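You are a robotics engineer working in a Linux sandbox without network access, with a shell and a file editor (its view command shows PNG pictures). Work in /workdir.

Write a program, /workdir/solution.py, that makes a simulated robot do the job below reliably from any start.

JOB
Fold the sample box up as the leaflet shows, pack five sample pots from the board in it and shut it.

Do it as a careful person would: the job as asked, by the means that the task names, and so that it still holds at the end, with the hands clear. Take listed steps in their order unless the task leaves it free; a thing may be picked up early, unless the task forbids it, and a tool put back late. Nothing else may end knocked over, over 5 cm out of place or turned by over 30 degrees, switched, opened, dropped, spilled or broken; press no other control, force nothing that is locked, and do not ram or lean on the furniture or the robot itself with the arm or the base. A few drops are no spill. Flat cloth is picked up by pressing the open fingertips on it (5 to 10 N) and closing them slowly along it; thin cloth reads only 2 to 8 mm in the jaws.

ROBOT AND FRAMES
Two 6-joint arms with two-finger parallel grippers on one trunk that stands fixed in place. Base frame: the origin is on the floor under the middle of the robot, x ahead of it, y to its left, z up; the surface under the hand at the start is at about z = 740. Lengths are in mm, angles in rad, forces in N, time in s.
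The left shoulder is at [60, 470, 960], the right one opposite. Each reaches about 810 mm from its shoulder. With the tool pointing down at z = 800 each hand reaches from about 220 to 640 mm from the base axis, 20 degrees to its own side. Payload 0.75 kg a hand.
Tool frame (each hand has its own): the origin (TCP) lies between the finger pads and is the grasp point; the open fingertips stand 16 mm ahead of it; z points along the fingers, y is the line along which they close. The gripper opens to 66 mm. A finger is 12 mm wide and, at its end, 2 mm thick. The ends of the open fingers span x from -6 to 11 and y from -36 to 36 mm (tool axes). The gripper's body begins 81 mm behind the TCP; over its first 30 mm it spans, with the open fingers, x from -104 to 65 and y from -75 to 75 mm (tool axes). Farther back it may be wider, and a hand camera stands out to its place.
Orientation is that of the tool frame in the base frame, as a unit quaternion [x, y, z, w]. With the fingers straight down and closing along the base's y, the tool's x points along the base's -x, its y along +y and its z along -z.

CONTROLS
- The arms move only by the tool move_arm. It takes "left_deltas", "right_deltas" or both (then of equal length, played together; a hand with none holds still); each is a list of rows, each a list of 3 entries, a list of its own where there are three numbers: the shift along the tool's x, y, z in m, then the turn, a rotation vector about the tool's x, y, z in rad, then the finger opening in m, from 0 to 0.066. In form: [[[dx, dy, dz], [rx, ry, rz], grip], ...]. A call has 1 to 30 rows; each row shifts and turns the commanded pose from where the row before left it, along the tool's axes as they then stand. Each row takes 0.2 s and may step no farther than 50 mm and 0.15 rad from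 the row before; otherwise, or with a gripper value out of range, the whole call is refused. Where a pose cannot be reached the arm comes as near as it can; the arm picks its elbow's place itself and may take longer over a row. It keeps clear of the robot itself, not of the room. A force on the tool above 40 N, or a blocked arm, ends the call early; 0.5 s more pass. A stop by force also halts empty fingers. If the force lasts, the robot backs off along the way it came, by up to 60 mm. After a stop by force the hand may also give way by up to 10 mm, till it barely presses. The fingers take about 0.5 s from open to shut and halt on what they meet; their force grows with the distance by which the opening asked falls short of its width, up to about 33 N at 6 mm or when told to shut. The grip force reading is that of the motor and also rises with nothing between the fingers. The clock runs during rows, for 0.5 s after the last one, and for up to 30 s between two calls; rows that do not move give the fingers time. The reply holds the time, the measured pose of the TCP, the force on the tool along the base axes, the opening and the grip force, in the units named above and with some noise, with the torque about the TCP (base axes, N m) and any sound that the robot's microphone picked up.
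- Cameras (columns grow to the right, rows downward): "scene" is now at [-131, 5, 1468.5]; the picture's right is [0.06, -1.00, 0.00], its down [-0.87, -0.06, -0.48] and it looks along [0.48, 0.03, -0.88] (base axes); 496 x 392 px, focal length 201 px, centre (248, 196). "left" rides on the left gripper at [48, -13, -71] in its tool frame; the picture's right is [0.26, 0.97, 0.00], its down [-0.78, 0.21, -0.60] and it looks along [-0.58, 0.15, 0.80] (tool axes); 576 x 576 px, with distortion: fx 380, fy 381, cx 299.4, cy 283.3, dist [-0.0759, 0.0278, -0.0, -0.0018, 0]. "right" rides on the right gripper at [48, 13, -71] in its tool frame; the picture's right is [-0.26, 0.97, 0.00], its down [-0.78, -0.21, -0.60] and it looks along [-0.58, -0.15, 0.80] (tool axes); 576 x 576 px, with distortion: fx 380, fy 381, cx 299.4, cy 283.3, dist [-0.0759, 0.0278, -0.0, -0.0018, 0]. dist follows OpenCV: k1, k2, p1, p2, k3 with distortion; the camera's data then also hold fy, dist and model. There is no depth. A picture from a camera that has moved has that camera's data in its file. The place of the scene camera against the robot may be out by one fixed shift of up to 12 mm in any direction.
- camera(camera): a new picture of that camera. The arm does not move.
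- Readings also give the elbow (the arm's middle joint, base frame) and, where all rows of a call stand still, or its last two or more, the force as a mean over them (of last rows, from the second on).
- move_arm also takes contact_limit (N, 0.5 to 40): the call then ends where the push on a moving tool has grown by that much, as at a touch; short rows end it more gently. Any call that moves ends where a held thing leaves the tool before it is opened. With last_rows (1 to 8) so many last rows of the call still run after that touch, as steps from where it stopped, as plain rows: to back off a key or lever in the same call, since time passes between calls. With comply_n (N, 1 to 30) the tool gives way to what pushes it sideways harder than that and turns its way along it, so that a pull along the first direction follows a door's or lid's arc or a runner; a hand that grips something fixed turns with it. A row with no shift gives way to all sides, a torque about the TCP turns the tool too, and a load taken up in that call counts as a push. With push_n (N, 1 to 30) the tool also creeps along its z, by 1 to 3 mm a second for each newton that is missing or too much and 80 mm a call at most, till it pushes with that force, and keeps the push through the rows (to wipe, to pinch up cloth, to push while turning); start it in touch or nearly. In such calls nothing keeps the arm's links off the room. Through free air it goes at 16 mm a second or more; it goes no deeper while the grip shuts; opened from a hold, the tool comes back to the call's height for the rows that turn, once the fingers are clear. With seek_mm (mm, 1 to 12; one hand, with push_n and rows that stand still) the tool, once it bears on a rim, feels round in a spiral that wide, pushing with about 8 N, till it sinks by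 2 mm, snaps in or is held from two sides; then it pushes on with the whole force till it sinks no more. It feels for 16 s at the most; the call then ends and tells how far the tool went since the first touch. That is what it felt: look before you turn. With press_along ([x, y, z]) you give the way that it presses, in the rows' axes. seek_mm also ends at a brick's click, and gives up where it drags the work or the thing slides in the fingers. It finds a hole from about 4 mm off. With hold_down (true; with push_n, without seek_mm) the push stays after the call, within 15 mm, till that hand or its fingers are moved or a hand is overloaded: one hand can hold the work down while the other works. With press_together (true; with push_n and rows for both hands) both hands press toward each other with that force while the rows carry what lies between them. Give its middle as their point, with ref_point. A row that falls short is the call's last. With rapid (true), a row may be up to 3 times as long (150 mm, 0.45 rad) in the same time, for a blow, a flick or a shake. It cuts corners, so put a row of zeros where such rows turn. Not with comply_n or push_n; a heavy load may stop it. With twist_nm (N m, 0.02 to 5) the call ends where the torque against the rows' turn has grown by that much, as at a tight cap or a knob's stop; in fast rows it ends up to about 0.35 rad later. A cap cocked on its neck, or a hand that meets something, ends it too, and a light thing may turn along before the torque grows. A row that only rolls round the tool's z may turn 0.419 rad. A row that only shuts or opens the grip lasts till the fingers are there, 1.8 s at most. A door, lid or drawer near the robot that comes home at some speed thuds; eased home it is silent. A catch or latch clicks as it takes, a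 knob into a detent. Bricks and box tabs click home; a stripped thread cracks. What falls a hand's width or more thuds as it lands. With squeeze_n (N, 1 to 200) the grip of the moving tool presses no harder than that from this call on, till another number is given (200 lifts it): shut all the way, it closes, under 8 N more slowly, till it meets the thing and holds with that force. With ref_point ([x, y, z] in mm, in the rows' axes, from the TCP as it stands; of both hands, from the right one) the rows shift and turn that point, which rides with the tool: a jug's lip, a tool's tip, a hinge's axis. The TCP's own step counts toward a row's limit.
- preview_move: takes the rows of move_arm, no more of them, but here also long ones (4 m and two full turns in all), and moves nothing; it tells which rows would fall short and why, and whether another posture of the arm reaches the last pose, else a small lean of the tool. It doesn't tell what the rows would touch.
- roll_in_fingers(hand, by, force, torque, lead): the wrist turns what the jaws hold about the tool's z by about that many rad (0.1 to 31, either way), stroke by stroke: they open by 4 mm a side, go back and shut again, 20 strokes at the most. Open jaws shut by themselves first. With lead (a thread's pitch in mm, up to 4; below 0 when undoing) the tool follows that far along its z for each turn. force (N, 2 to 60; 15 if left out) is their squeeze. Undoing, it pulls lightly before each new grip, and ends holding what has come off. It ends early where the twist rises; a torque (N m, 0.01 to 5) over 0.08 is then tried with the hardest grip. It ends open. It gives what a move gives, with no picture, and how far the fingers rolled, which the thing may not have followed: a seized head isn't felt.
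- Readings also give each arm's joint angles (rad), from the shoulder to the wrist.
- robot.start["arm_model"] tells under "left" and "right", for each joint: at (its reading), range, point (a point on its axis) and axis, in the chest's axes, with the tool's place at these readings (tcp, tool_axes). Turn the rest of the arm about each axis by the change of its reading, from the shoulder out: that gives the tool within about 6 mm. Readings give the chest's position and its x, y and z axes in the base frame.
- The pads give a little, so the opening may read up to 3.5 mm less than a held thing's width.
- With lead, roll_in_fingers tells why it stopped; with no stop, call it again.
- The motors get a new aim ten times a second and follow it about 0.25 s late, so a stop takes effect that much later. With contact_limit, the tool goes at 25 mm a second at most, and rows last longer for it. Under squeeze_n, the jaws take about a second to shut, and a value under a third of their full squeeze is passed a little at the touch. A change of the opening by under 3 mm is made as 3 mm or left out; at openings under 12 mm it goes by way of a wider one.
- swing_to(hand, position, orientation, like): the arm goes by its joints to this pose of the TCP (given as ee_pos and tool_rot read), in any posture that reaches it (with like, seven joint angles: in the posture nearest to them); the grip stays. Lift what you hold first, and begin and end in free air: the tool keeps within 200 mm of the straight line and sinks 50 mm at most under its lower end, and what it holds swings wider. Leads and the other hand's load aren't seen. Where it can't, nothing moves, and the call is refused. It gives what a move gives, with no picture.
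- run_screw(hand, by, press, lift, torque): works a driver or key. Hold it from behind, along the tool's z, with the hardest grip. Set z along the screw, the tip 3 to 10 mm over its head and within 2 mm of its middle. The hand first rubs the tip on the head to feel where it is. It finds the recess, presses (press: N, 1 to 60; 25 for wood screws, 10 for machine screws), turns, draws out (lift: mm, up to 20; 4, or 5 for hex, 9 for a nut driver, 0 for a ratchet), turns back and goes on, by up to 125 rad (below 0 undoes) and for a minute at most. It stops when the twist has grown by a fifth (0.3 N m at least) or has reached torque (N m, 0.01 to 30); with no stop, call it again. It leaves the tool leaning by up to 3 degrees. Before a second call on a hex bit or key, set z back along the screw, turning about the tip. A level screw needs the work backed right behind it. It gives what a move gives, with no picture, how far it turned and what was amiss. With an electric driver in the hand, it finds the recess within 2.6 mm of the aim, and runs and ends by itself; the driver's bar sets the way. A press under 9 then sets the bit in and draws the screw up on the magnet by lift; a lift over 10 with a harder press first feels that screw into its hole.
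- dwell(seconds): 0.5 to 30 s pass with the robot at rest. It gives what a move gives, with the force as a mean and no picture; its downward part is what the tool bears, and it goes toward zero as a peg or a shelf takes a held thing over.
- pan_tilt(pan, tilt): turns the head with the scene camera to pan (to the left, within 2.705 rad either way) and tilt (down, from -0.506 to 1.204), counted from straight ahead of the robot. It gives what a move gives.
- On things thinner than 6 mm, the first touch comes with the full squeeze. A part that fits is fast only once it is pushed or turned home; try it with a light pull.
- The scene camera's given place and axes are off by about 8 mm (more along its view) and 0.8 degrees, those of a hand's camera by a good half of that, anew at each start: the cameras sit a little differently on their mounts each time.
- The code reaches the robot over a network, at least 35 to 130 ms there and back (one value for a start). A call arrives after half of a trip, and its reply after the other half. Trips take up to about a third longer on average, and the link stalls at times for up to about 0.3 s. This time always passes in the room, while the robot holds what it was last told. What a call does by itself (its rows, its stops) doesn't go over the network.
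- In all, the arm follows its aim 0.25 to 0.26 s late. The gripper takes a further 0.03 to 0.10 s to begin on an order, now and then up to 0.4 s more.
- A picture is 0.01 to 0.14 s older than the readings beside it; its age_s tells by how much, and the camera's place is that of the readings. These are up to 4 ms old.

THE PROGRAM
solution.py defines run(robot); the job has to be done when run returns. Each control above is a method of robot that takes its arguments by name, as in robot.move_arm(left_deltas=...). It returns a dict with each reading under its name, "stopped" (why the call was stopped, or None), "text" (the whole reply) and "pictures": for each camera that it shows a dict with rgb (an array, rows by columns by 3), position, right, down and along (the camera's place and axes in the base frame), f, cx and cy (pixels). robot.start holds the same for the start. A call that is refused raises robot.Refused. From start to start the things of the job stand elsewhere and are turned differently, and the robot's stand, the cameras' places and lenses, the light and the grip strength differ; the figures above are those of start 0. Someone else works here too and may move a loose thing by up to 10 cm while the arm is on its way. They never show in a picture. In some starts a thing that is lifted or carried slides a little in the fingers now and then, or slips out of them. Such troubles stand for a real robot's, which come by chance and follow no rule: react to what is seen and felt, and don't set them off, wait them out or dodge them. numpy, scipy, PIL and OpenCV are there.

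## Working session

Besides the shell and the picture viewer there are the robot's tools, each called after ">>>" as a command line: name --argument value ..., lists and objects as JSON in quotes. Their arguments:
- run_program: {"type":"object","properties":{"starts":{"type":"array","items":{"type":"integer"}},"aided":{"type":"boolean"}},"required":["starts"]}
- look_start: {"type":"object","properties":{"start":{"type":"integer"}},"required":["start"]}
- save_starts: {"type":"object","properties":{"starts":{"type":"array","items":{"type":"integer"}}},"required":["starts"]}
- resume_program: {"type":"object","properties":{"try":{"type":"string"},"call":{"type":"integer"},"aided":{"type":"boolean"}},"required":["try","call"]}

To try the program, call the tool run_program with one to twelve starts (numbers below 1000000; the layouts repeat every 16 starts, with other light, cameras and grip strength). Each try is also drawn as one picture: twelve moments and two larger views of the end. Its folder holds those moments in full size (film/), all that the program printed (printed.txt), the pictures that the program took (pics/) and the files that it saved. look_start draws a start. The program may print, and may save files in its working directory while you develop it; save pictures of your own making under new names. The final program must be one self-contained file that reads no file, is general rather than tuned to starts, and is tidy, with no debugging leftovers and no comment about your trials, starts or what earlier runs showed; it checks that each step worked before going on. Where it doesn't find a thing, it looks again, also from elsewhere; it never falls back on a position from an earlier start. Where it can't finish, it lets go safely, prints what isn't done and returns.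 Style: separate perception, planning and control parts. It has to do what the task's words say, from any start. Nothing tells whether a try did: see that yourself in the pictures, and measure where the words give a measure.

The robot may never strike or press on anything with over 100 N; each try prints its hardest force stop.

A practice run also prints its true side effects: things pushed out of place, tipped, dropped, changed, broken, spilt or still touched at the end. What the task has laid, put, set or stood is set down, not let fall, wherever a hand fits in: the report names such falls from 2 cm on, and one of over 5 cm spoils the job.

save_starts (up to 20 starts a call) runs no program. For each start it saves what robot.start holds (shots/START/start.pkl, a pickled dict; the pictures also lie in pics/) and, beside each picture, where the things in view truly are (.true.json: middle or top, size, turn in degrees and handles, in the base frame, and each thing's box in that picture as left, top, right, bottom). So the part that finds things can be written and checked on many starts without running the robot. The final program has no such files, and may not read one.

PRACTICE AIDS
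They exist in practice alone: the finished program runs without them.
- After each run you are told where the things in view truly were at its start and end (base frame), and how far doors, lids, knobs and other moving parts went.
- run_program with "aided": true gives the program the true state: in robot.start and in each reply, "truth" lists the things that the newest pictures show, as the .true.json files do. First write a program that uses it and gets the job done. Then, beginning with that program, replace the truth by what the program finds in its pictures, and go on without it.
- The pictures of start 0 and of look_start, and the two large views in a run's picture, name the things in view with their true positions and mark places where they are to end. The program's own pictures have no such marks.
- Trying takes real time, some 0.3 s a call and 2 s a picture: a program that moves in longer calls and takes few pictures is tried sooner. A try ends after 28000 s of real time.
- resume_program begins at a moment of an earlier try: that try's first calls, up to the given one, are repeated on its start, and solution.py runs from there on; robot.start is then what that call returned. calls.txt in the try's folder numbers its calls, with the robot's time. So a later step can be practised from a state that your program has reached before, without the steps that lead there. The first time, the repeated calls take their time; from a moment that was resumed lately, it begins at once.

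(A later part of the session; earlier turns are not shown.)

```bash
cd /workdir; wc -l src/*.py; cat src/c_plan.py
```

```text
   520 src/a_base.py
   535 src/b_vision.py
   996 src/c_plan.py
   173 src/d_control.py
   668 src/e_job.py
  2892 total


# ======================================================================================================================
# Planning: room for the arms
# ======================================================================================================================

WRIST_REACH, BODY_MARGIN, HAND_MARGIN, FINGER_MARGIN, AMPLE = 597.0, 8.0, 14.0, 2.0, 20.0


def joint_room(joints):
    """For each posture, how far it is from the ends of the arm's range, in mm at the hand."""
    ends = np.minimum(joints - JOINT_RANGE[:, 0], JOINT_RANGE[:, 1] - joints).min(-1)
    upper = np.linalg.norm(UPPER_ARM)
    bend = joints[..., 2] - np.arctan2(UPPER_ARM[0], UPPER_ARM[2])
    stretch = np.sqrt(upper ** 2 + FOREARM ** 2 + 2 * upper * FOREARM * np.cos(bend))
    return np.minimum(200 * (ends - 0.09), WRIST_REACH - stretch)


def ball_room(balls, world, touching=(), leading=()):
    """For each posture, the mm that hand and forearm have to spare, but for panels that they touch or lead along."""
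    clear = np.where(ON_FINGER, np.inf, balls[..., 2] - TABLE_Z - CARD)
    for solid in world.fixtures():
        clear = np.minimum(clear, solid.distance(balls))
    near = np.full_like(clear, np.inf)
    for name, solid in [*world.box.raised_solids().items(), *enumerate(world.contents())]:
        if name not in leading:
            near = np.minimum(near, np.where(ON_FINGER & (name in touching), np.inf, solid.distance(balls)))
    clear, near = clear - BALL_RADII, near - BALL_RADII
    return np.where(ON_FINGER, 3 * (np.minimum(clear, near) - FINGER_MARGIN),
                    np.minimum(clear - BODY_MARGIN, 3 * (near - 2 * FINGER_MARGIN))).min(-1)


def room_between(balls, others):
    """For each posture of one arm, the mm to spare from all the postures of the other."""
    centres, radii = others.reshape(-1, 3), np.tile(BALL_RADII, others[..., 0, 0].size)
    gaps = np.min([cKDTree(centres[radii == radius]).query(balls)[0] - radius for radius in np.unique(radii)], axis=0)
    return (gaps - BALL_RADII).min(-1) - HAND_MARGIN


def park_joints(hand):
    waist = 40.0 if hand == 'left' else 0.0
    return solve_arm(hand, SHOULDER[hand] + vectors(200 * cosd(waist), 200 * sind(waist), 80), hand_rot(waist + 90))


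def plan_travel(hand, start, goal, gap, world, others, laden=False):
    """Joint angles along a free way between two postures, lifting the arm as far as needed."""
    def spare(joints):
        arm = Arm(hand, joints)
        balls = arm.balls(gap)
        rooms = [ball_room(balls, world), room_between(balls, others)]
        if laden:
            solids = [TABLE, *world.fixtures(), *world.box.solids().values()]
            rooms += [solid.distance(arm.tcp + arm.rot @ PADS) - 1.5 * POT_RADIUS for solid in solids]
        return np.min(rooms, axis=0)

    def least_spare(postures):
        return spare(polyline(postures, 0.06)).min()

    def way_out(joints):
        options = joints + grid((-0.2, 0, 0.2), (0, -0.15, -0.3), (-0.3, 0, 0.3), [0], [0], [0])
        options = options[joint_room(options) >= min(joint_room(joints), 0)]
        return max(options, key=lambda option: (min(least_spare([joints, option]), needed), spare(option[None])[0]))

    def lifting(first, last):
        lifts = sorted(itertools.product((0, 0.12, 0.25, 0.4, 0.6), repeat=2), key=sum)
        drawn_in = [np.r_[end[0], park_joints(hand)[1:3], end[3:]] for end in (first, last)]
        for middle, (one, other) in itertools.product(([], drawn_in), lifts):
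            yield [first, first - one * np.eye(6)[1], *middle, last - other * np.eye(6)[1], last]

    def routes():
        yield from lifting(start, goal)
        for route in lifting(way_out(start), way_out(goal)):
            yield [start, *route, goal]

    at_ends = spare(np.array([start, goal])).min()
    for needed in (min(6.0, at_ends - 1), min(0.0, at_ends - 3)):
        for route in routes():
            if least_spare(route) >= needed:
                return polyline(route, 0.17)[1:]
    raise Trouble(f'there is no free way for the {hand} arm')


def leaning(hand, points, lean, roll):
    """Fingers down, the wrist leaning toward the arm's shoulder."""
    x, y, _ = np.moveaxis(SHOULDER[hand] - points, -1, 0)
    return hand_rot(np.degrees(np.arctan2(y, x)), lean) @ turn(2, roll)


def plan_view(hand, seat, points, distance, world, others, near, taken=()):
    """A posture in which the hand's camera sees most of these points, from another side than in the views taken."""
    target = points.mean(0)
    lean, roll, factor = grid(np.arange(-30, 46, 7.5), np.arange(-180, 180, 15.0), [0.8, 1.0, 1.25]).T
    rots = leaning(hand, target, lean, roll)
    along = rots @ seat.rot[:, 2]
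    tcps = target - along * (distance * factor)[:, None] - rots @ seat.origin
    joints = solve_arm(hand, tcps, rots)
    rays = unit((points - tcps[:, None]) @ rots - seat.origin)
    fingers = hand_balls(FULL_GAP)[BALL_SIDES != 0] - seat.origin
    hidden = ((fingers ** 2).sum(-1) - (rays @ fingers.T) ** 2 < (HAND_BALLS[BALL_SIDES != 0, 3] + 3) ** 2).any(-1)
    seen = ~hidden & (np.abs(rays @ seat.rot[:, :2]).max(-1) < 0.7 * rays @ seat.rot[:, 2])
    merit = (80 * seen.mean(-1) - 60 * np.hypot(along[:, 0], along[:, 1]) ** 2 - 50 * np.abs(factor - 1)
             - 4 * np.abs(joints - near).max(-1))
    for view in taken:
        merit += 25 * np.minimum(np.linalg.norm(rots[:, :, 0] - view.carrier().rot[:, 0], axis=-1), 1.4)
    reachable = np.flatnonzero(joint_room(joints) > 5)
    balls = Arm(hand, joints[reachable]).balls(FULL_GAP)
    free = reachable[(ball_room(balls, world) > 12) & (room_between(balls, others) > 10)
                     & (balls[..., 2].min(-1) > TABLE_Z + 70)]
    return joints[free[np.argmax(merit[free])]] if len(free) else None


# ======================================================================================================================
# Planning: the strokes of each step, in the frame of the box
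# ======================================================================================================================

@dataclass(eq=False)
class Way:
    """One way to do a step: named strokes, the panels that the fingers touch, and the panel angles passed through."""
    strokes: dict
    touching: tuple = ()
    stages: tuple = ({},)
    held_on: tuple = ()
    cost: float = 0.0
    frame: Frame = field(default_factory=lambda: Frame.flat(0, 0, 0))
    leading: tuple = ()
    partners: tuple = ()

    def __post_init__(self):
        self.outline = sum((s[np.unique(np.linspace(0, len(s) - 1, 4).astype(int))] for s in self.strokes.values()),
                           next(iter(self.strokes.values()))[0]).placed(self.frame)


@dataclass
class Plan:
    """A way and the hand that takes it; for the other hand, a pose that holds the box down or a plan of its own."""
    way: Way
    hand: str
    merit: float
    hold: Stroke = None
    partner: 'Plan' = None


def on_flap(radius, angle, inward=0.0):
    """In the frame of a crease, a point of its flap."""
    return vectors(-radius * cosd(angle) + inward * sind(angle), 0,
                   CARD / 2 + radius * sind(angle) + inward * cosd(angle))


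def level_tilt(gap, clear=0.0):
    """The tilt at which one finger stands on the card and the other is so far off the table."""
    return -np.degrees(np.arcsin((CARD - clear) / gap))


def seating(flip, lean, beyond=6.0):
    """One finger comes down on the table beyond a flap's edge, and the hand rocks onto the other, behind the crease."""
    outer = vectors(BEHIND - FULL_GAP, 0, 0)
    rots = hand_rot(0, level_tilt(FULL_GAP) + np.array([-SEAT_ROCK, 0, SEAT_ROCK, SEAT_ROCK]), lean, flip)
    above = np.r_[vectors(-beyond, 0, [75, 45, 22, 12, 7]), ramp([-beyond, 0, 7], 7 * Z, 4)]
    return {'descend': Stroke.of_tip(outer + above, rots[0], FULL_GAP, -flip),
            'outer seat': Stroke.of_tip(outer, rots[0], FULL_GAP, -flip),
            'inner seat': Stroke.of_tip(vectors(BEHIND, 0, CARD), rots[1:], FULL_GAP, flip, force=-SEAT_PUSH * Z)}


def pumping(length, flip, lean, lifts):
    """The outer finger takes the flap by its edge, and the hand rocks on the inner one to lift it.

    The flap keeps a part of each lift, so that the next one, from the next of these angles, takes it higher."""
    strokes = {}
    for number, start in enumerate(lifts):
        anchors = vectors((4 if number else BEHIND) - np.interp(RISES, [4, 22], [0, 2]), 0, CARD)
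        to_edge = on_flap(length, start + RISES, -CARD / 2) - anchors
        slopes, width = np.degrees(np.arctan2(to_edge[:, 2], -to_edge[:, 0])), np.linalg.norm(to_edge, axis=1)
        tilts = slopes - slopes[0] + level_tilt(width[0], TIP_CLEAR + start / 15)
        gaps = width * cosd(slopes - tilts)
        closing = np.r_[FULL_GAP, ramp(FULL_GAP, gaps[0], 5), [gaps[0]] * 3]
        opening = np.minimum(gaps[-1] + 3 + 5 * np.arange(9), FULL_GAP)
        skimming = hand_rot(0, level_tilt(closing, TIP_CLEAR + (start + closing - gaps[0]) / 15), lean, flip)
        pinch = Stroke.of_tip(anchors[0], skimming, closing, flip,
                              np.where(closing > gaps[0], closing, gaps[0] - OVERCLOSE), (3, 0, -15.5))
        rock = Stroke.of_tip(anchors, hand_rot(0, tilts, lean, flip), gaps, flip, gaps[0] - OVERCLOSE / 2, (3, 0, -19))
        ease = Stroke.of_tip(anchors[-1], hand_rot(0, np.linspace(tilts[-1], 2, 9), lean, flip), opening, flip)
        strokes.update({f'pinch {number}': pinch, f'rock {number}': rock,
                        f'ease {number}': (rock[[-1, -1]] + ease).pushing(LIGHT_PUSH)})
    return strokes


def firming(hand, crease):
    """The force to add through a rock: an arm that lifts an edge toward itself tends to lose its footing."""
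    away = np.clip(0.15 + 3 * unit(crease.into(SHOULDER[hand]))[0], 0, 1)
    return away * vectors(5, 0, np.interp(RISES, [22, 36], [-6, 0])) @ crease.rot.T


def forking(length, flip, lean):
    """From the end of the prising, one finger goes under the lifted flap, the other comes down on it, and they shut."""
    tilt, gap, depth = -30.0, 34.0, 20.0
    upward, across = vectors(sind(tilt), 0, cosd(tilt)), vectors(cosd(tilt), 0, -sind(tilt))
    beside = on_flap(length, 19, -CARD / 2) - 3 * across
    under = beside - upward * (beside[2] - 3) / upward[2]
    share, rot = np.linspace(0, 1, 9)[1:], hand_rot(0, tilt, lean, flip)
    fork = Stroke.of_tip(np.linspace(vectors(4 - FULL_GAP, 0, 9), under, 9)[1:],
                         hand_rot(0, 4 + (tilt - 4) * share, lean, flip),
                         FULL_GAP + (gap - FULL_GAP) * share ** 2, -flip)
    inner = on_flap(length - depth, np.array([28, 28, 39, 50, 60, 60, 60]), CARD / 2)
    meet = Stroke.of_tip(np.linspace(under + across * gap, inner[0], 6)[1:-1], rot, np.linspace(gap, 14, 6)[1:-1], flip)
    shut = Stroke.of_tip(inner, rot, [14, 14, 10, 6, CARD, CARD, CARD], flip, [14, 14, 10, 6, 0, 0, 0])
    return {'fork': fork, 'shut': meet + shut}, length - depth


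def swinging(radius, start, end, flip, lean, gap=0.0):
    angles = ramp(start, end, 6)
    return Stroke.of_tip(on_flap(radius, angles), hand_rot(0, angles - 90, lean, flip), gap)


def creasing(start, behind, points, flip, lean):
    """With a standing flap between the fingers, one goes down behind it; the other presses it over by these points."""
    anchor = vectors(behind, 0, CARD)
    over = Stroke.of_tip(anchor + 10 * Z, hand_rot(0, 3, lean, flip), FULL_GAP, flip)
    to_flap = np.r_[vectors([-64], 0, [3]), points - anchor]
    gaps, tilts = np.linalg.norm(to_flap, axis=1), np.degrees(np.arctan2(to_flap[:, 2], -to_flap[:, 0]))
    crease = Stroke.of_tip(anchor, hand_rot(0, tilts, lean, flip), gaps, flip, force=-18 * Z)
    part = Stroke.of_tip(np.linspace(start, anchor + 10 * Z, 7)[1:],
                         hand_rot(0, np.linspace(-15, 3, 7)[1:], lean, flip),
                         np.minimum(np.linspace(0, 80, 7)[1:], FULL_GAP), flip)
    back = replace(crease, grip=gaps + 4)[np.r_[-1, len(gaps) - 1:0:-2]].pushing(LIGHT_PUSH)
    return {'part': part, 'anchor': over.shifted(-10 * Z), 'crease': crease,
            'leave': back + over + over.onward(70 * Z, 20)}


SEAT_ROCK, SEAT_PUSH, SEAT_LEVER, TIP_CLEAR, BEHIND = 2.2, 12.0, 56.0, 0.4, 7.0
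PUMP, OVERCLOSE, SWING, EAR_PEAK, LIGHT_PUSH = 43.0, 11.0, 128.0, 147.0, -10 * Z
FLAP_PEAKS = {'left side': 158.0, 'right side': 158.0, 'left lid wing': 172.0,
              'right lid wing': 172.0, 'lid flap': 116.0}
FLAP_LIFTS, RISES = (0, 17), np.r_[np.linspace(0, 2.1, 5), 3, 4.5, ramp(4.5, PUMP, 3.5)]
LEANS = (0, -12, 12, -24, 24)


def rest_angle(peak):
    """Where a crease springs back to."""
    return 0.65 * (peak - 11)


@functools.cache
def flap_ways(name):
    """Ways to fold a flap while its parent lies flat."""
    panel, peak, ways = PANELS[name], FLAP_PEAKS[name], []
    angles, swing = ramp(70, peak, 8), min(peak, SWING)
    points = np.r_[vectors([-14], 0, [17]), on_flap(np.linspace(24, 30, len(angles)), angles, -CARD / 2)]
    for along, flip, lean in itertools.product((0, -22, 22), (1, -1), LEANS):
        fork, radius = forking(panel.length, flip, lean)
        strokes = {**seating(flip, lean), **pumping(panel.length, flip, lean, FLAP_LIFTS), **fork,
                   'fold': swinging(radius, 60, swing, flip, lean),
                   'return': swinging(radius, swing, rest_angle(swing), flip, lean)}
        if peak > swing:
            strokes.update(creasing(on_flap(radius, rest_angle(swing)), 46, points, flip, lean))
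        else:
            opened = strokes['return'][[-1] * 3].opened(34)
            strokes['leave'] = opened + opened.onward(-60 * opened.rot[0, :, 2], 20)
        ways.append(Way(strokes, (name,), ({name: 60}, {name: swing}), (), abs(along) / 8 + lean ** 2 / 45,
                        panel.frame @ Frame.flat(0, along, 0)))
    return tuple(ways)


@functools.cache
def ear_ways(name):
    """One finger stands inside the ear, and the other comes round it from outside and takes the ear along.

    The first sweep keeps the finger flat on the ear, so that it cannot push the side wall over and jam the ear."""
    ear, side = PANELS[name], PANELS[PANELS[name].parent]
    outward, onward = -side.frame.rot[:, 0], -ear.frame.rot[:, 0]
    corner, push = vectors(side.crease[0], ear.crease[1], CARD), -16 * Z

    def beside_ear(radius, angle, clear):
        radius, angle, clear = (np.reshape(value, (-1, 1)) for value in (radius, angle, clear))
        return (corner + radius * (cosd(angle) * onward - sind(angle) * outward)
                + clear * (sind(angle) * onward + cosd(angle) * outward))

    def sweeping(radius, start, end, least, flip):
        angles = np.r_[[start] * 3, ramp(start, end, 7)]
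        anchor = beside_ear(radius, end, -CARD / 2)[0]
        outer = beside_ear(np.maximum(radius * cosd(end - angles), least), angles,
                           np.r_[28, 20, 13, np.linspace(7, 0, len(angles) - 3)])
< truncated lines 288-722 >
...pairs])
                              for i in range(3))
        kept, tolls = free[one] & free[other], self.step * length * (self.toll[one] + self.toll[other]) / 2
        links = coo_matrix((tolls[kept], (one[kept], other[kept])), (len(free),) * 2)
        self.lengths, self.before = dijkstra(links, directed=False, indices=self.start, return_predecessors=True)

    def shun(self, place):
        self.toll += 40 * np.exp(-(place_gaps(self.places, place) / 40) ** 2)
        self.explore()

    def path_to(self, node):
        """Places from where the box is to one of the places, in as few straight legs as cost no more than that way."""
        nodes = [node]
        while nodes[0] != self.start:
            nodes.insert(0, self.before[nodes[0]])
        corners, scale = self.places[nodes], np.array([1, 1, YAW_TO_MM])
        corners[:, 2] = np.unwrap(corners[:, 2], period=360)
        path, first, tolls = [corners[:1]], 0, self.toll.reshape(self.shape)
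        while first < len(nodes) - 1:
            for last in range(len(nodes) - 1, first, -1):
                leg = ramp(corners[first] * scale, corners[last] * scale, 12) / scale
                cells = (leg - self.places[0]) * scale / self.step
                passed = map_coordinates(tolls, cells.T, order=1, mode='grid-wrap')
                allowed = self.toll[nodes[first + 1:last + 1]]
                if passed.max() <= allowed.max() + 0.5 and (passed - 1).sum() <= (allowed - 1).sum() + 2:
                    break
            path.append(leg)
            first = last
        return np.concatenate(path)


@functools.cache
def reach_table(ways):
    """The room that an arm has in the best of these ways, by distance and yaw of the box as seen from its shoulder."""
    places = grid(SHOULDER['left'][0] + REACH_RADII, SHOULDER['left'][1:2], REACH_YAWS)
    rots, origins = turn(2, places[:, 2:]), vectors(places[:, :1], places[:, 1:2], TABLE_Z)
    best = np.full(len(places), -40.0)
    for way in sorted(ways, key=lambda way: way.cost):
        marks, chosen = np.c_[way.outline.tcp, 200 * way.outline.rot.reshape(-1, 9)], [0]
        for _ in range(6):
            chosen.append(np.argmax(cdist(marks, marks[chosen]).min(-1)))
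        poses, open_ = way.outline[sorted(chosen)], best < AMPLE - way.cost
        joints = solve_arm('left', rotate(rots[open_], poses.tcp) + origins[open_], rots[open_] @ poses.rot)
        spare = np.where(np.ptp(joints[..., 3:], axis=1).max(-1) < 3.6, joint_room(joints).min(-1), -40)
        best[open_] = np.maximum(best[open_], np.minimum(spare, 2 * AMPLE) - way.cost)
    return best.reshape(len(REACH_RADII), -1)


def reach_at(ways, places, hands=HANDS):
    """A quick guess at the merit of the best plan for each of many places of the box."""
    best = np.full(len(places), -np.inf)
    for hand in hands:
        x, y = (places[:, :2] - SHOULDER[hand][:2]).T
        at = [(np.hypot(x, y) - REACH_RADII[0]) / np.diff(REACH_RADII)[0],
              (wrap(places[:, 2] - np.degrees(np.arctan2(y, x))) - REACH_YAWS[0]) / np.diff(REACH_YAWS)[0]]
        merit = map_coordinates(reach_table(ways), at, order=1, mode='nearest')
        if ways[0].held_on:
            spots = laid_out(hold_spots(ways[0]), places)
            merit = np.minimum(merit, HOLDER_REACH - np.linalg.norm(spots - SHOULDER[OTHER[hand]][:2], axis=-1).min(-1))
        if ways[0].partners:
            partner_merit = reach_at(ways[0].partners, places, [OTHER[hand]])
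            merit = np.min([merit, partner_merit, *(bracing_room(arm, places) for arm in HANDS)], axis=0)
        best = np.maximum(best, merit)
    return best


def best_station(floor, world, agenda, tries=60):
    """The place from which most of the coming steps can be done. The agenda lists groups of steps in their order."""
    def worth(merits):
        total, onward, merits = 0.0, True, iter(merits)
        for group in agenda:
            group = np.array([next(merits) for _ in group])
            total = total + onward * (np.clip(group / GOOD_ROOM, 0, 1) * (1 + np.clip(group, 0, AMPLE) / 100)).sum(0)
            onward = onward & (group >= GOOD_ROOM).all(0)
        return total

    steps, nodes = sum(agenda, []), np.flatnonzero(np.isfinite(floor.lengths))
    places = floor.places[nodes]
    tolls = floor.lengths[nodes] / 1500 + sum(np.maximum(1 - room[nodes] / PASSING_ROOM, 0)
                                              for room in (floor.room, floor.grip))
    guesses, stages = [], itertools.accumulate((step.result for step in steps), Box.bent, initial=world.box)
    for step, box in zip(steps, stages):
        guesses.append(np.minimum(reach_at(step.ways(box), places), floor.work_room(box, step.ways(box)[0], places)))
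    guesses = np.array(guesses)
    hopes, best, best_worth = np.where(worth(guesses) > 0, worth(guesses) - tolls, -np.inf), None, -np.inf
    for attempt in range(tries):
        at = np.argmax(hopes)
        if hopes[at] <= best_worth + attempt / tries:
            break
        merits, there = np.full(len(steps), -1.0), world.at(places[at])
        for number, step in enumerate(steps):
            hoped = np.r_[merits[:number], guesses[number:, at]]
            if worth(hoped) > worth(np.r_[merits[:number], -1, hoped[number + 1:]]):
                plan = choose(step.ways(there.box), there, AMPLE - 5)
                merits[number] = max(plan.merit, 0.5) if plan else -1
            there = there.bent(step.result)
        if worth(merits) > 0 and worth(merits) - tolls[at] > best_worth:
            best, best_worth = nodes[at], worth(merits) - tolls[at]
        gaps = place_gaps(places, places[at])
        hopes -= (hopes[at] - worth(merits) + tolls[at]) * np.exp(-(gaps / 70) ** 2)
        hopes[gaps < 25] = -np.inf
    return best


def plan_slide(world, path, spent=()):
    """The hold with which the box can be moved farthest along a path, and the part of the path that it allows."""
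    best, rots = (1, np.inf, None), turn(2, path[:, 2])
    for way, hand in itertools.product(sum(grip_ways(world.box), ()), HANDS):
        cost, held = way.cost + AMPLE * spent.count(way), way.strokes['hold'][-1].placed(way.frame)
        joints = solve_arm(hand, rotate(rots, held.tcp) + vectors(*path[:, :2].T, TABLE_Z), rots @ held.rot)
        spare = np.where(np.abs(np.diff(joints, axis=0, prepend=joints[:1])).max(-1) < 0.6, joint_room(joints), -1)
        if spare[:2].min() < 0 or not choose([way], world.at(path[0]), hands=[hand]):
            continue
        spare = np.minimum(spare, ball_room(Arm(hand, joints).balls(34.0), world.at(FAR_AWAY)))
        for count in range(np.argmax(np.r_[spare, -1] < 0), 1, -1):
            merit = min(spare[:count].min(), AMPLE) - cost
            if (count, merit) > best[:2] and choose([way], world.at(path[count - 1]), hands=[hand]):
                best = (count, merit, Plan(way, hand, merit))
    return best[2], path[:best[0]]


def plan_station(world, agenda, snags=()):
    """A path to the best place for the coming steps, along which the box can be held all the way; or None."""
    floor = Floor(world)
    for snag in snags:
        floor.shun(snag)
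    for _ in range(5):
        node = best_station(floor, world, agenda)
        if node is None:
            break
        path = rest = floor.path_to(node)
        while len(rest) > 1 and (count := len(plan_slide(world, rest)[1])) > 1:
            rest = rest[count - 1:]
        if len(rest) == 1:
            return path
        floor.shun(rest[:3][-1])
    return None


@dataclass
class Step:
    """A step of the job: the panels that it moves, the angles at which it leaves them, and the least that will do.

    The steps that it needs have to hold while it is done."""
    name: str
    kind: str
    panels: tuple
    result: dict
    least: dict
    needs: tuple = ()

    def method(self, box):
        """A flap that lies on the table has to be prised up before the box can be rocked by it."""
        return 'flap' if self.kind == 'rock' and box.rocked and box.angles['lid flap'] < 50 else self.kind

    def ways(self, box):
        for_panel, method = {'flap': flap_ways, 'ear': ear_ways, 'wall': wall_ways}, self.method(box)
        if method in for_panel:
            return for_panel[method](self.panels[0])
        if method == 'back':
            return back_ways(lid_slope(box))
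        if method == 'rock':
            return rock_ways(lid_slope(box), 11 * round(box.angles['lid flap'] / 11), self.result['base'] > 0)
        if method == 'lid':
            return lid_ways(box.angles['back wall'] + box.angles['lid'] > 78)
        return {'front': front_ways, 'pots': pack_ways}[method]()

    def doubts(self):
        """For each panel that has to be looked for if the step goes wrong, the most that its angle can then be."""
        return {name: min(self.result[name] + 45, 112) for name in self.panels if self.kind != 'lid'}

    def guesses(self):
        """The shapes of the box to choose from after the step. A lid that is not tucked in springs open."""
        if self.kind == 'lid':
            return *LID_OPEN, SHUT
        return POSTURES if set(self.panels) & set(LID) else ({},)

    def holds(self, box):
        angles = {**box.angles, 'back crease': box.angles['base'] + box.angles['back wall']}
        return all(angles[name] >= least for name, least in self.least.items())


def flap_step(name, angle, needs=()):
    return Step(name, 'flap', (name,), {name: angle}, {name: angle - 15}, needs)


ON_ITS_LID = (Step('back wall', 'back', (*LID[:2], 'lid flap'), {**UPRIGHT, 'lid flap': 0.0}, {'back crease': 30}),
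              Step('lid flap', 'rock', ('lid flap',), {**ROCKED, 'lid flap': 66.0}, {'base': 20, 'lid flap': 51}))
FOLDING = [[flap_step(name, 86.0) for name in SIDES],
           [Step(name, 'ear', (name,), {name: 85.0, PANELS[name].parent: 80.0}, {name: 76})
            for name in PANELS if 'ear' in name],
           [Step(f'{name} upright', 'wall', (name,), {name: 85.0}, {name: 78}) for name in SIDES],
           [Step('front wall', 'front', ('front wall', 'inner wall'), ROLLED, dict.fromkeys(FRONT[:3], 78))],
           [ON_ITS_LID[0]], [replace(ON_ITS_LID[1], needs=ON_ITS_LID[:1])],
           [flap_step(name, 100.0, ON_ITS_LID) for name in LID if 'wing' in name],
           [Step('base down', 'rock', ('lid flap',), {**UPRIGHT, 'lid flap': 66.0}, {'back wall': 30}, ON_ITS_LID)]]
PACKING = [[Step('pots', 'pots', (), {}, {})]]
CLOSING = [[Step('lid', 'lid', ('back wall', 'lid', 'lid flap'), SHUT, {'back wall': 80, 'lid': 80})]]


# ======================================================================================================================
# Planning: the pots
# ======================================================================================================================

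POT_SPOTS = np.array([(-52, 27), (52, 27), (0, 0), (-52, -27), (52, -27)], float)
GRIP_HEADINGS, GRIP_LEANS = np.arange(-180, 180, 15.0), np.array([0.0, -12, 12, -24, 24, -34, 34])
GRIP_HEIGHT, HOVER, NEAR, RELEASE_GAP = 18.0, 80.0, 26.0, 49.0


@dataclass
class Carry:
    """A hand, the feet of a pot before and after it is carried, and the poses of the hand as seen from each."""
    hand: str
    start: np.ndarray
    goal: np.ndarray
    pick: Stroke
    place: Stroke
    merit: float


def pot_grips(gap):
    headings, leans = grid(GRIP_HEADINGS, GRIP_LEANS).T
    return Stroke.of_pads(GRIP_HEIGHT * Z, hand_rot(headings, 0, leans), gap)


@functools.cache
def pack_ways():
    """Ways for one hand to come over the corner spots, which tell whether the box can be packed where it stands."""
    corners = vectors(*POT_SPOTS[POT_SPOTS.any(-1)].T, CARD + GRIP_HEIGHT + HOVER / 2)
    return tuple(Way({'over': Stroke.of_pads(corners, hand_rot(heading, 0, lean), RELEASE_GAP)}, cost=abs(lean) / 4)
                 for heading, lean in itertools.product(range(0, 360, 45), LEANS[:3]))


def rate_grips(hand, foot, gap, world):
    """The merit of each grip on a pot that stands here, by heading and lean."""
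    grips = pot_grips(gap).shifted(foot)
    joints = solve_arm(hand, grips.tcp + np.linspace(0, HOVER, 3)[:, None, None] * Z, grips.rot)
    spare = np.where(np.ptp(joints, axis=0).max(-1) < 1, joint_room(joints).min(0), -1)
    reached = spare >= 0
    if reached.any():
        spare[reached] = np.minimum(spare[reached], ball_room(Arm(hand, joints[:, reached]).balls(gap), world).min(0))
    merit = np.where(spare >= 0, np.minimum(spare, AMPLE) - np.abs(joints[0, :, 5]), -np.inf)
    return merit.reshape(len(GRIP_HEADINGS), -1) - np.abs(GRIP_LEANS) / 4


def plan_carry(hand, world, start, goal):
    """The pot keeps upright if the hand leans alike at both ends."""
    world = world.without(start)
    picks, places = rate_grips(hand, start, FULL_GAP, world), rate_grips(hand, goal, RELEASE_GAP, world)
    merits = np.minimum(picks.max(0), places.max(0))
    lean = int(np.argmax(merits))
    pick, place = (int(np.argmax(rated[:, lean])) * len(GRIP_LEANS) + lean for rated in (picks, places))
    return Carry(hand, start, goal, pot_grips(FULL_GAP)[pick], pot_grips(RELEASE_GAP)[place], merits[lean])


def plan_packing(world):
    """The next carry: of a pot into the box, or else to a free place where the arm nearer to the box can take it."""
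    def distance(hand, point):
        return np.linalg.norm(point[:2] - SHOULDER[hand][:2])

    free = [world.box.frame.out([*spot, CARD]) for spot in POT_SPOTS
            if all(np.linalg.norm(spot - taken) > 2 * POT_RADIUS + 3 for taken in world.packed)]
    near, far = sorted(HANDS, key=lambda hand: distance(hand, world.box.frame.origin))
    pots, fallback = sorted(world.pots, key=lambda pot: distance(near, pot)), []
    for hand, pot in itertools.product((near, far), pots):
        for goal in sorted(free, key=lambda goal: -distance(OTHER[hand], goal)):
            fallback.append(plan_carry(hand, world, pot, goal))
            if fallback[-1].merit >= GOOD_ROOM:
                return fallback[-1]
    solids = [*world.things()[1:], *world.box.solids().values()]
    stops = [world.foot(x, y) for x, y in grid(np.arange(270, 600, 25.0), np.arange(-200, 250, 25.0))]
    stops = [stop for stop in stops if min(solid.distance(stop + 10 * Z) for solid in solids) > 2.6 * POT_RADIUS
             and np.ptp([world.foot(*stop[:2] + 1.3 * POT_RADIUS * way)[2] for way in grid((-1, 1), (-1, 1))]) == 0]
    for stop in sorted(stops, key=lambda stop: max(distance(hand, stop) for hand in HANDS))[:12] if pots else ():
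        onward = max((plan_carry(near, world, stop, goal).merit for goal in free), default=-np.inf)
        relay = plan_carry(far, world, pots[0], stop)
        fallback.append(replace(relay, merit=min(relay.merit, onward)))
        if fallback[-1].merit >= GOOD_ROOM:
            break
    best = max(fallback, key=lambda carry: carry.merit, default=None)
    return best if best and np.isfinite(best.merit) else None
```

```bash
cd /workdir; grep -v "   fit" runs/135_start148/out.txt | cut -c1-200 | grep -n "==\|TROUBLE\|carry\|station\|stock\|the pot" | head -90
```

```text
4:== survey call 38 t 101 350,170,-4 
5:   station [284.7 177.2  -4. ] | 350,170,-4 
7:== before right side call 52 t 127 290,173,-3 
15:== right side call 82 t 206 291,175,-3 
16:   station [401.1 178.8  66.8] | 291,175,-3 
19:== before left side call 96 t 241 397,176,67 RS:85
29:== left side call 134 t 335 398,177,67 
31:== before right front ear call 134 t 335 398,177,67 
39:== right front ear call 157 t 394 398,168,69 
41:== before right back ear call 157 t 394 398,168,69 
49:== right back ear call 180 t 454 405,161,70 
51:== before left back ear call 180 t 454 405,161,70 
59:== left back ear call 203 t 511 420,159,67 
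60:   station [349.5 193.1 137.3] | 420,159,67 
63:== before left front ear call 217 t 546 344,196,137 LS:84
71:   TROUBLE the left front ear may not have stayed | 343,174,144 
73:== left front ear call 254 t 633 343,174,144 
75:== before left side upright call 254 t 633 343,174,144 
78:== left side upright call 263 t 652 343,174,144 
80:== before right side upright call 263 t 652 343,174,144 
83:== right side upright call 273 t 674 345,174,144 
85:== before front wall call 273 t 674 345,174,144 
98:== front wall call 312 t 780 344,171,144 
99:   station [352.5  42.    4.1] | 344,171,144 
102:== before back wall call 328 t 824 344,42,4 
112:== back wall call 360 t 907 344,42,4 
114:== before lid flap call 360 t 907 344,42,4 
121:== lid flap call 373 t 942 344,39,3 
123:== before right lid wing call 373 t 942 344,39,3 
131:== right lid wing call 403 t 1023 347,40,2 
132:   station [398.9 252.3 152.3] | 347,40,2 
135:== before left lid wing call 418 t 1069 392,251,153 
143:== left lid wing call 450 t 1164 391,250,153 
145:== before base down call 450 t 1164 391,250,153 
152:== base down call 470 t 1212 392,246,153 
153:   stock 5 0 | 392,246,153 
154:   station [337.1 188.4 168.3] | 392,246,153 
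156:== before pots call 489 t 1248 331,189,168 
157:  carry left [ 319. -172.  749.] [394. 208. 743.] -4 lean 34.0
161:   the pot is not 39.0 | 331,189,168 
163:   TROUBLE the box is not where it was | 278,469,179 
164:   TROUBLE the box is not to be seen as it should be | 278,469,179 
166:   stock 5 0 | 278,469,179 
167:== before pots' call 558 t 1408 278,469,179 
168:  carry right [ 317. -172.  749.] [270.   0. 740.] 17 lean 0.0
172:   the pot is not 39.3 | 278,469,179 
173:   the pot has sl 39.3 | 278,469,179 
176:== pot call 574 t 1434 278,469,179 
177:  carry left [271.  -0. 740.] [332. 500. 743.] 12 lean 24.0
181:   the pot is not 38.7 | 278,469,179 
182:   the pot has sl 38.7 | 278,469,179 
185:== pot' call 593 t 1469 278,469,179 
186:  carry right [ 270. -241.  749.] [270.   0. 740.] 17 lean 0.0
190:   the pot is not 39.6 | 278,469,179 
191:   the pot has sl 39.6 | 278,469,179 
194:== pot'' call 610 t 1498 278,469,179 
195:  carry left [269.  -0. 740.] [283. 474. 743.] 17 lean 12.0
199:   the pot is not 38.1 | 278,469,179 
200:   the pot has sl 38.4 | 281,477,177 RBE:86 BW:40
203:== pot''' call 629 t 1532 281,477,177 
204:  carry right [ 410. -185.  749.] [270.   0. 740.] 15 lean 0.0
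208:   the pot is not 39.3 | 281,477,177 
209:   the pot has sl 39.3 | 281,477,177 
212:== pot'''' call 646 t 1558 281,477,177 
213:  carry left [271.   1. 740.] [334. 449. 743.] 15 lean 0.0
216:   TROUBLE a pot has moved | 281,477,177 
218:   stock 3 2 | 281,477,177 
219:== before pots'' call 666 t 1592 281,477,177 
220:  carry left [253. -71. 740.] [334. 450. 743.] 14 lean 0.0
224:   the pot is not 38.4 | 281,477,177 
225:   the pot has sl 37.5 | 281,477,177 
228:== pot''''' call 686 t 1632 280,477,177 
229:  carry right [ 358. -254.  749.] [270.   0. 740.] 13 lean 0.0
233:   the pot is not 39.3 | 280,477,177 
234:   the pot has sl 39.3 | 280,477,177 
237:== pot'''''' call 703 t 1659 280,477,177 
238:  carry left [269.   1. 740.] [231. 454. 743.] 13 lean 24.0
242:   the pot is not 39.3 | 280,477,177 
244:   TROUBLE the box is not where it was | 287,719,176 
246:   stock 2 3 | 287,719,176 
247:== before pots''' call 751 t 1747 287,719,176 
248:  carry left [267.   3. 740.] [243. 750. 743.] 11 lean 24.0
252:   the pot is not 39.0 | 287,719,176 
253:   the pot has sl 39.0 | 287,719,176 
256:== pot''''''' call 770 t 1781 287,719,176 
257:   TROUBLE no pot is in sight and in reach | 287,719,176 
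259:   stock 1 4 | 287,719,176 
260:   station [308.8 196.4 176.2] | 287,719,176 
262:== before pots'''' call 796 t 1830 303,200,176 
263:   TROUBLE no pot is in sight and in reach | 303,200,176 
```

```bash
cd /workdir; cat src/e_job.py | sed -n 1,340p
```

```text
# ======================================================================================================================
# The job: looking after the world
# ======================================================================================================================

WELL_SEEN, SEEN, CLEAR_LEAD, FEW_EDGES, MOVED = 0.6, 0.45, 0.25, 60, 15.0


class Astray(Trouble):
    """A thing is not where it was; nothing has been touched."""


class NoPot(Astray):
    """There is no pot where one was seen."""


class Bench:
    """Keeps the picture of the world up to date, and moves the hands about in it."""

    def __init__(self, robot):
        self.rig, self.world, self.false_alarm = Rig(robot), None, False

    def travel(self, hand, joints, grip, laden=False):
        rig = self.rig
        route = plan_travel(hand, rig.joints(hand), joints, max(grip, rig.gap(hand)), self.world,
                            rig.balls(OTHER[hand]), laden)
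        if not rig.follow_joints(hand, route, grip, carrying=laden):
            raise Trouble(f'the {hand} arm was stopped on its way: {rig.reading["stopped"]}')

    def park(self, hand):
        if np.abs(self.rig.joints(hand) - park_joints(hand))[:3].max() > 0.1:
            self.travel(hand, park_joints(hand), self.rig.servo[hand].grip)

    def reach(self, hand, stroke, laden=False):
        """Travels to where a stroke begins."""
        joints = solve_arm(hand, stroke.tcp[0] - self.rig.calibration[hand].shift, stroke.rot[0])
        self.travel(hand, joints, stroke.grip[0], laden)
        self.rig.regain_step(hand)

    def withdraw(self, hand):
        """Wherever a hand is at work, it opens a little and draws back along its fingers."""
        rig = self.rig
        now, gap = rig.pose(hand), rig.gap(hand)
        if now.tip[0, 2] < TABLE_Z + 180 and now.rot[0, 2, 2] < 0:
            gaps = np.minimum(gap + np.array([3, 6, 10, 14, 18]), FULL_GAP)
            opened = replace(now[[0] * 5], gap=gaps, grip=gaps).shifted(vectors(0, 0, [0, 1, 2, 3, 4]))
            away = opened + opened.onward(80 * unit(Z - now.rot[0, :, 2]), 12)
            rig.follow(hand, away[:max(1, np.argmin(np.r_[rig.within_reach(hand, away), False]))])
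        rig.regain_step(hand)

    def view(self, hand, points, distance, taken=()):
        rig = self.rig
        joints = plan_view(hand, rig.calibration[hand].seat, points, distance, self.world, rig.balls(OTHER[hand]),
                           rig.joints(hand), taken)
        if joints is None:
            raise Trouble(f'the {hand} camera cannot be brought over the place')
        self.travel(hand, joints, FULL_GAP)
        return rig.picture(hand)

    def survey(self):
        """Finds all things, and calibrates arms and cameras on the flat blank, which must lie still meanwhile."""
        rig = self.rig
        for hand in HANDS:
            rig.regain_step(hand)
            rig.follow_joints(hand, park_joints(hand)[None], FULL_GAP)
        for pan in (None, None, 0.25, -0.2, 0.0):
            if pan is not None:
                rig.call('pan_tilt', pan=pan, tilt=1.05)
            rig.forget_calibration()
            scene = rig.picture('scene')
            blank = find_blank(scene)
            self.world = blank and find_world(scene, blank.box)
            if self.world and self.calibrate_on(blank, scene):
                scene = rig.picture('scene')
                box, share = fit_box(scene, blank.box, ())
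                self.note('survey', share, apart(box, blank.box))
                self.world = find_world(scene, blank.box)
                if self.world and share > SEEN and apart(box, blank.box) < 5:
                    return
        raise Trouble('the blank and the board are not to be found')

    def calibrate_on(self, blank, scene):
        views = [scene]
        for hand in HANDS:
            taken = []
            for distance in (330, 260, 260, 300):
                view = self.view(hand, blank.box.rim(50), distance, taken)
                if not taken:
                    find_mount(view)
                taken.append(view)
                if match_view(view, blank, self.world.fixtures()) > WELL_SEEN:
                    views.append(view)
                    calibrate(views, blank)
            self.park(hand)
            self.note('views', len(views))
            if sum(view.camera == hand for view in views) < 3:
                return False
        return True

    def sight(self, view, box, reach=0, sweep=0, in_doubt=(), held=()):
        screens = [*self.world.screens(), *held]
        return find_box(view, box, screens, reach, sweep, in_doubt) if reach else fit_box(view, box, screens)

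    def look(self, in_doubt=(), guesses=({},)):
        """Finds the box anew, and the angles of the panels in doubt, or else which guess at its angles is the best.

        Gives the last view and the box as seen in it."""
        def seek(view, reach, sweep):
            found = [self.sight(view, self.world.box.bent(angles), reach, sweep, in_doubt) for angles in guesses]
            return *max(found, key=lambda entry: entry[1]), np.array([share for _, share in found])

        hand = min(HANDS, key=lambda hand: np.linalg.norm(SHOULDER[hand] - self.world.box.frame.origin))
        taken, sights, votes, guesses = [], [], 0, POSTURES if self.world.box.rocked else guesses
        self.park(OTHER[hand])
        while len(sights) < (3 if in_doubt or np.diff(np.sort(np.r_[0, votes]))[-1] < CLEAR_LEAD else 1):
            missed = len(taken) - len(sights)
            if missed > 3:
                raise Trouble('the box is not to be seen as it should be')
            if missed % 2 and not sights:
                self.park(hand)
                box, share, _ = seek(self.rig.picture('scene'), 130 * (missed + 1) / 2, 60 * missed)
                self.world = self.world.at(box.place) if share > SEEN else self.world
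            taken.append(self.view(hand, self.world.box.rim(50), 350, taken))
            box, share, shares = seek(taken[-1], 54, 24)
            if share > WELL_SEEN - 0.04 * missed:
                sights.append((taken[-1], box))
                self.world, votes = self.world.at(box.place), votes + shares
        angles = find_angles(sights, self.world.screens(), in_doubt)
        self.world = self.world.bent({**guesses[np.argmax(votes)], **angles})
        return sights[-1]

    def pots_in_box(self, view):
        frame = self.world.box.frame
        feet = find_pots(view, frame.origin[:2], (100, 100), CARD)
        return [frame.into(foot)[:2] for foot in feet if self.world.in_box(foot)]

    def loose_pots(self, view, middle, reach):
        """The pots outside the box that the view shows near a place, but for those that the box itself would hide."""
        feet = [self.world.foot(x, y) for x, y, _ in find_pots(view, middle, reach, CARD * 2, 0.5)
                if self.world.may_stand(x, y)]
        eye, panels = view.frame().origin, self.world.box.solids().values()
        return [foot for foot in feet if not any(panel.hides(eye, foot + POT_HEIGHT * Z) for panel in panels)]

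    def watch_board(self):
        """Finds the loose pots and their board anew, if the scene shows that they have moved."""
        for hand in HANDS:
            self.park(hand)
        scene, known = self.rig.picture('scene'), self.world.pots
        pots = self.loose_pots(scene, *SEARCHED)[:len(known)]
        if known and len(pots) == len(known) and cdist(pots, known).min(1).max() > MOVED / 2:
            self.world.board = refind_board(scene, self.world.board)
            self.world.pots = [self.world.foot(x, y) for x, y, _ in pots]
            self.note('BOARD', self.world.board, cdist(pots, known).min(1))

    def take_stock(self, false_pots=()):
        """Finds the pots anew: in the box, then in the scene, then with the hands' cameras from all over the table."""
        def add(view, middle, reach):
            for foot in self.loose_pots(view, middle, reach):
                new = all(np.linalg.norm(foot - other) > POT_RADIUS for other in [*self.world.pots, *false_pots])
                if new and len(self.world.pots) + len(self.world.packed) < POT_COUNT:
                    self.world.pots.append(foot)

        packed = self.pots_in_box(self.look()[0])
        self.world = replace(self.world, pots=[], packed=packed)
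        for hand in HANDS:
            self.park(hand)
        scene = self.rig.picture('scene')
        self.world.board = refind_board(scene, self.world.board)
        add(scene, *SEARCHED)
        for x, y in [self.world.board[:2], self.world.box.place[:2], *grid((330, 560), (-200, 50, 300, 520))]:
            if len(self.world.pots) + len(self.world.packed) >= POT_COUNT:
                break
            hand = 'left' if y > 0 else 'right'
            self.park(OTHER[hand])
            add(self.view(hand, vectors(*(grid((-90, 90), (-90, 90)) + (x, y)).T, TABLE_Z), 350), (x, y), (190, 190))
        self.note('stock', len(self.world.pots), len(self.world.packed))


# ======================================================================================================================
# The job: the steps
# ======================================================================================================================

SETTING_TIME, LID_BLOCKED, HARD_PUSH, HELD_UP, LOST_EDGE = 6.0, 7.5, 18.0, 8.0, 4.8
ONE_CARD, DOUBLE_WALL, JAMMED, POT_HELD = (1.0, 6.0), (6.5, 17.0), 22.0, (32.0, 46.0)


class Hands(Bench):
    """Does single steps as they were planned, and feels whether they work."""

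    def placed(self, plan):
        frame = self.world.box.frame @ plan.way.frame
        return {name: stroke.placed(frame) for name, stroke in plan.way.strokes.items()}

    def confirm(self, hand, held=()):
        """From where the hand is, and past what it holds, sees that the box is still there, and just where."""
        view = self.rig.picture(hand)
        if len(Sighting(view, BoxShape(self.world.box), [*self.world.screens(), *held]).visible()) < FEW_EDGES:
            return
        box, share = self.sight(view, self.world.box, held=held)
        if share < WELL_SEEN:
            sought = self.sight(view, self.world.box, 40, 16, held=held)
            box, share = max((box, share), sought, key=lambda found: found[1])
        excused, self.false_alarm = self.false_alarm, False
        if share >= SEEN and apart(box, self.world.box) < 2 * MOVED:
            self.world = self.world.at(box.place)
        elif not excused:
            raise Astray('the box is not where it was')

    def begin(self, plan, first='descend'):
        """Brings the hands to their work, and gives the strokes for where the box is then seen to be."""
        rig, other = self.rig, OTHER[plan.hand]
        self.park(other)
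        self.reach(plan.hand, self.placed(plan)[first])
        if plan.hold:
            self.reach(other, plan.hold.shifted(70 * Z))
        self.confirm(plan.hand)
        if plan.hold:
            rig.move(other, plan.hold.shifted(70 * Z).onward(-58 * Z, 20))
            rig.press(other, plan.hold, 20)
        return self.placed(plan)

    def let_go(self, plan):
        if plan.hold:
            self.rig.move(OTHER[plan.hand], plan.hold + plan.hold.onward(70 * Z, 15))
            self.park(OTHER[plan.hand])

    def expect(self, hand, least, most, complaint):
        self.note(complaint[:14], self.rig.gap(hand))
        if not least <= self.rig.gap(hand) <= most:
            raise Trouble(complaint)

    def level(self, plan, strokes):
        """Seats one fingertip after the other; gives the strokes, turned by as much as the hand was out of level."""
        rig, hand = self.rig, plan.hand
        axis, levelled, bias = (self.world.box.frame @ plan.way.frame).rot[:, 1], strokes, 0.0
        rig.move(hand, strokes['descend'])
        for _ in range(3):
            rig.press(hand, levelled['outer seat'], SEAT_PUSH)
            before, bias = bias, -rig.touch(hand, levelled['inner seat']) / SEAT_LEVER
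            self.note('seat', np.degrees(bias))
            levelled = {name: stroke.turned(from_rotvec(bias * axis)) for name, stroke in strokes.items()}
            if abs(np.degrees(bias - before)) < SEAT_ROCK / 2:
                return levelled
        raise Trouble('the fingers do not come to stand level')

    def pump(self, plan, pinch, rock, ease):
        """Rocks from where the fingers have come to stand; tells by how much they have closed meanwhile."""
        rig, hand, crease = self.rig, plan.hand, self.world.box.frame @ plan.way.frame
        rig.move(hand, pinch, squeeze_n=8)
        gap, inward = rig.gap(hand), crease.rot[:, 0]
        wider = np.clip(gap - pinch.gap[-1], -8, 8)
        slid = inward * ((rig.locate(hand, pinch.widened(wider)) - pinch.tip[-1]) @ inward)
        rig.move(hand, rock.widened(wider).shifted(slid).pushing(rock.force + firming(hand, crease)), squeeze_n=10)
        rig.wait(1.5)
        closed = gap - rig.gap(hand)
        self.note('rock', wider, rig.gap(hand) - gap, crease.into(SHOULDER[hand])[0].round(), rig.force(hand)[2])
        rig.move(hand, ease.widened(wider).shifted(slid))
        return closed

    def prise(self, plan, strokes, angle, slack=LOST_EDGE):
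        """Lifts a flap off the table, from the angle that it has. A lift is done again if the edge seems to slip."""
        lifts = sum(name.startswith('pinch') for name in strokes)
        for number in range(np.searchsorted([*FLAP_LIFTS[1:], FLAP_LIFTS[-1] + 14], angle + 3), lifts):
            for _ in range(1 if number else 3):
                if self.pump(plan, *(strokes[f'{name} {number}'] for name in ('pinch', 'rock', 'ease'))) < slack:
                    break

    def fold_flap(self, plan, step):
        rig, hand = self.rig, plan.hand
        strokes = self.level(plan, self.begin(plan))
        self.prise(plan, strokes, self.world.box.angles[step.panels[0]])
        rig.move(hand, strokes['fork'])
        rig.move(hand, strokes['shut'], squeeze_n=25)
        self.expect(hand, *ONE_CARD, 'the flap is not between the fingers')
        rig.move(hand, strokes['fold'])
        rig.wait(SETTING_TIME)
        self.expect(hand, *ONE_CARD, 'the flap has left the fingers')
        rig.move(hand, strokes['return'])
        if 'crease' in strokes:
            rig.move(hand, strokes['part'])
            rig.press(hand, strokes['anchor'], 18)
            rig.move(hand, strokes['crease'], squeeze_n=25)
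            rig.wait(SETTING_TIME)
            self.note('peak')
        rig.move(hand, strokes['leave'])

    def fold_ear(self, plan, step):
        rig, hand = self.rig, plan.hand
        strokes = self.begin(plan)
        angle = self.world.box.angles[step.panels[0]]
        first = int(np.searchsorted([end - 25 for _, _, end, _ in EAR_SWEEPS[:-1]], angle))
        for sweep in range(first, len(EAR_SWEEPS)):
            if sweep == first:
                rig.move(hand, strokes[f'anchor {sweep}'][[0] * 3].shifted(vectors(0, 0, [75, 45, 15])))
            rig.press(hand, strokes[f'anchor {sweep}'], 16)
            rig.move(hand, strokes[f'sweep {sweep}'], squeeze_n=20)
            rig.wait(SETTING_TIME / (len(EAR_SWEEPS) - sweep))
            self.expect(hand, ONE_CARD[0], JAMMED, 'the ear has not come along')
            back, excess = strokes[f'return {sweep}'], np.clip(rig.force(hand)[2] - HARD_PUSH, 0, 10)
            self.note('excess', rig.force(hand)[2])
            rig.move(hand, back.pushing(back.force + excess * Z))

    def fold_wall(self, plan, step):
        rig, hand = self.rig, plan.hand
        strokes = self.begin(plan)
        rig.move(hand, strokes['descend'] + strokes['hold'], squeeze_n=25)
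        self.expect(hand, *ONE_CARD, 'the wall is not between the fingers')
        rig.move(hand, strokes['leave'])

    def fold_front(self, plan, step):
        """Goes on from where the three panels of the front wall stand."""
        rig, hand = self.rig, plan.hand
        wall, top, inner = (self.world.box.angles[name] for name in FRONT[:3])
        flat = wall < 25 and top == 0
        strokes = self.begin(plan, 'descend' if flat else 'enter')
        if flat:
            strokes = self.level(plan, strokes)
            self.prise(plan, strokes, inner, LOST_EDGE + 2.7)
            rig.move(hand, strokes['stand bent' if inner > 15 else 'stand'])
            rig.wait(SETTING_TIME / 2)
            self.note('stood')
        rig.move(hand, strokes['sink' if flat else 'enter'])
        if top == 0:
            rig.move(hand, strokes['clamp'], squeeze_n=200)
            self.expect(hand, *ONE_CARD, 'the inner wall is not between the fingers')
            rig.move(hand, strokes['twist'])
            rig.wait(SETTING_TIME)
            self.expect(hand, ONE_CARD[0], DOUBLE_WALL[0], 'the inner wall has left the fingers')
            self.world = self.world.bent({'wall top': rest_angle(90)})
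            rig.move(hand, strokes['part'])
        self.roll_over(hand, strokes)
        self.let_go(plan)

    def roll_over(self, hand, strokes):
        """Takes the inner wall down over the ears, and works it lower till its tabs click."""
        rig, clicks = self.rig, self.rig.clicks
        rig.move(hand, strokes['rear'] + strokes['roll'], squeeze_n=200)
        self.note('rolled')
        rig.move(hand, strokes['squeeze'])
```

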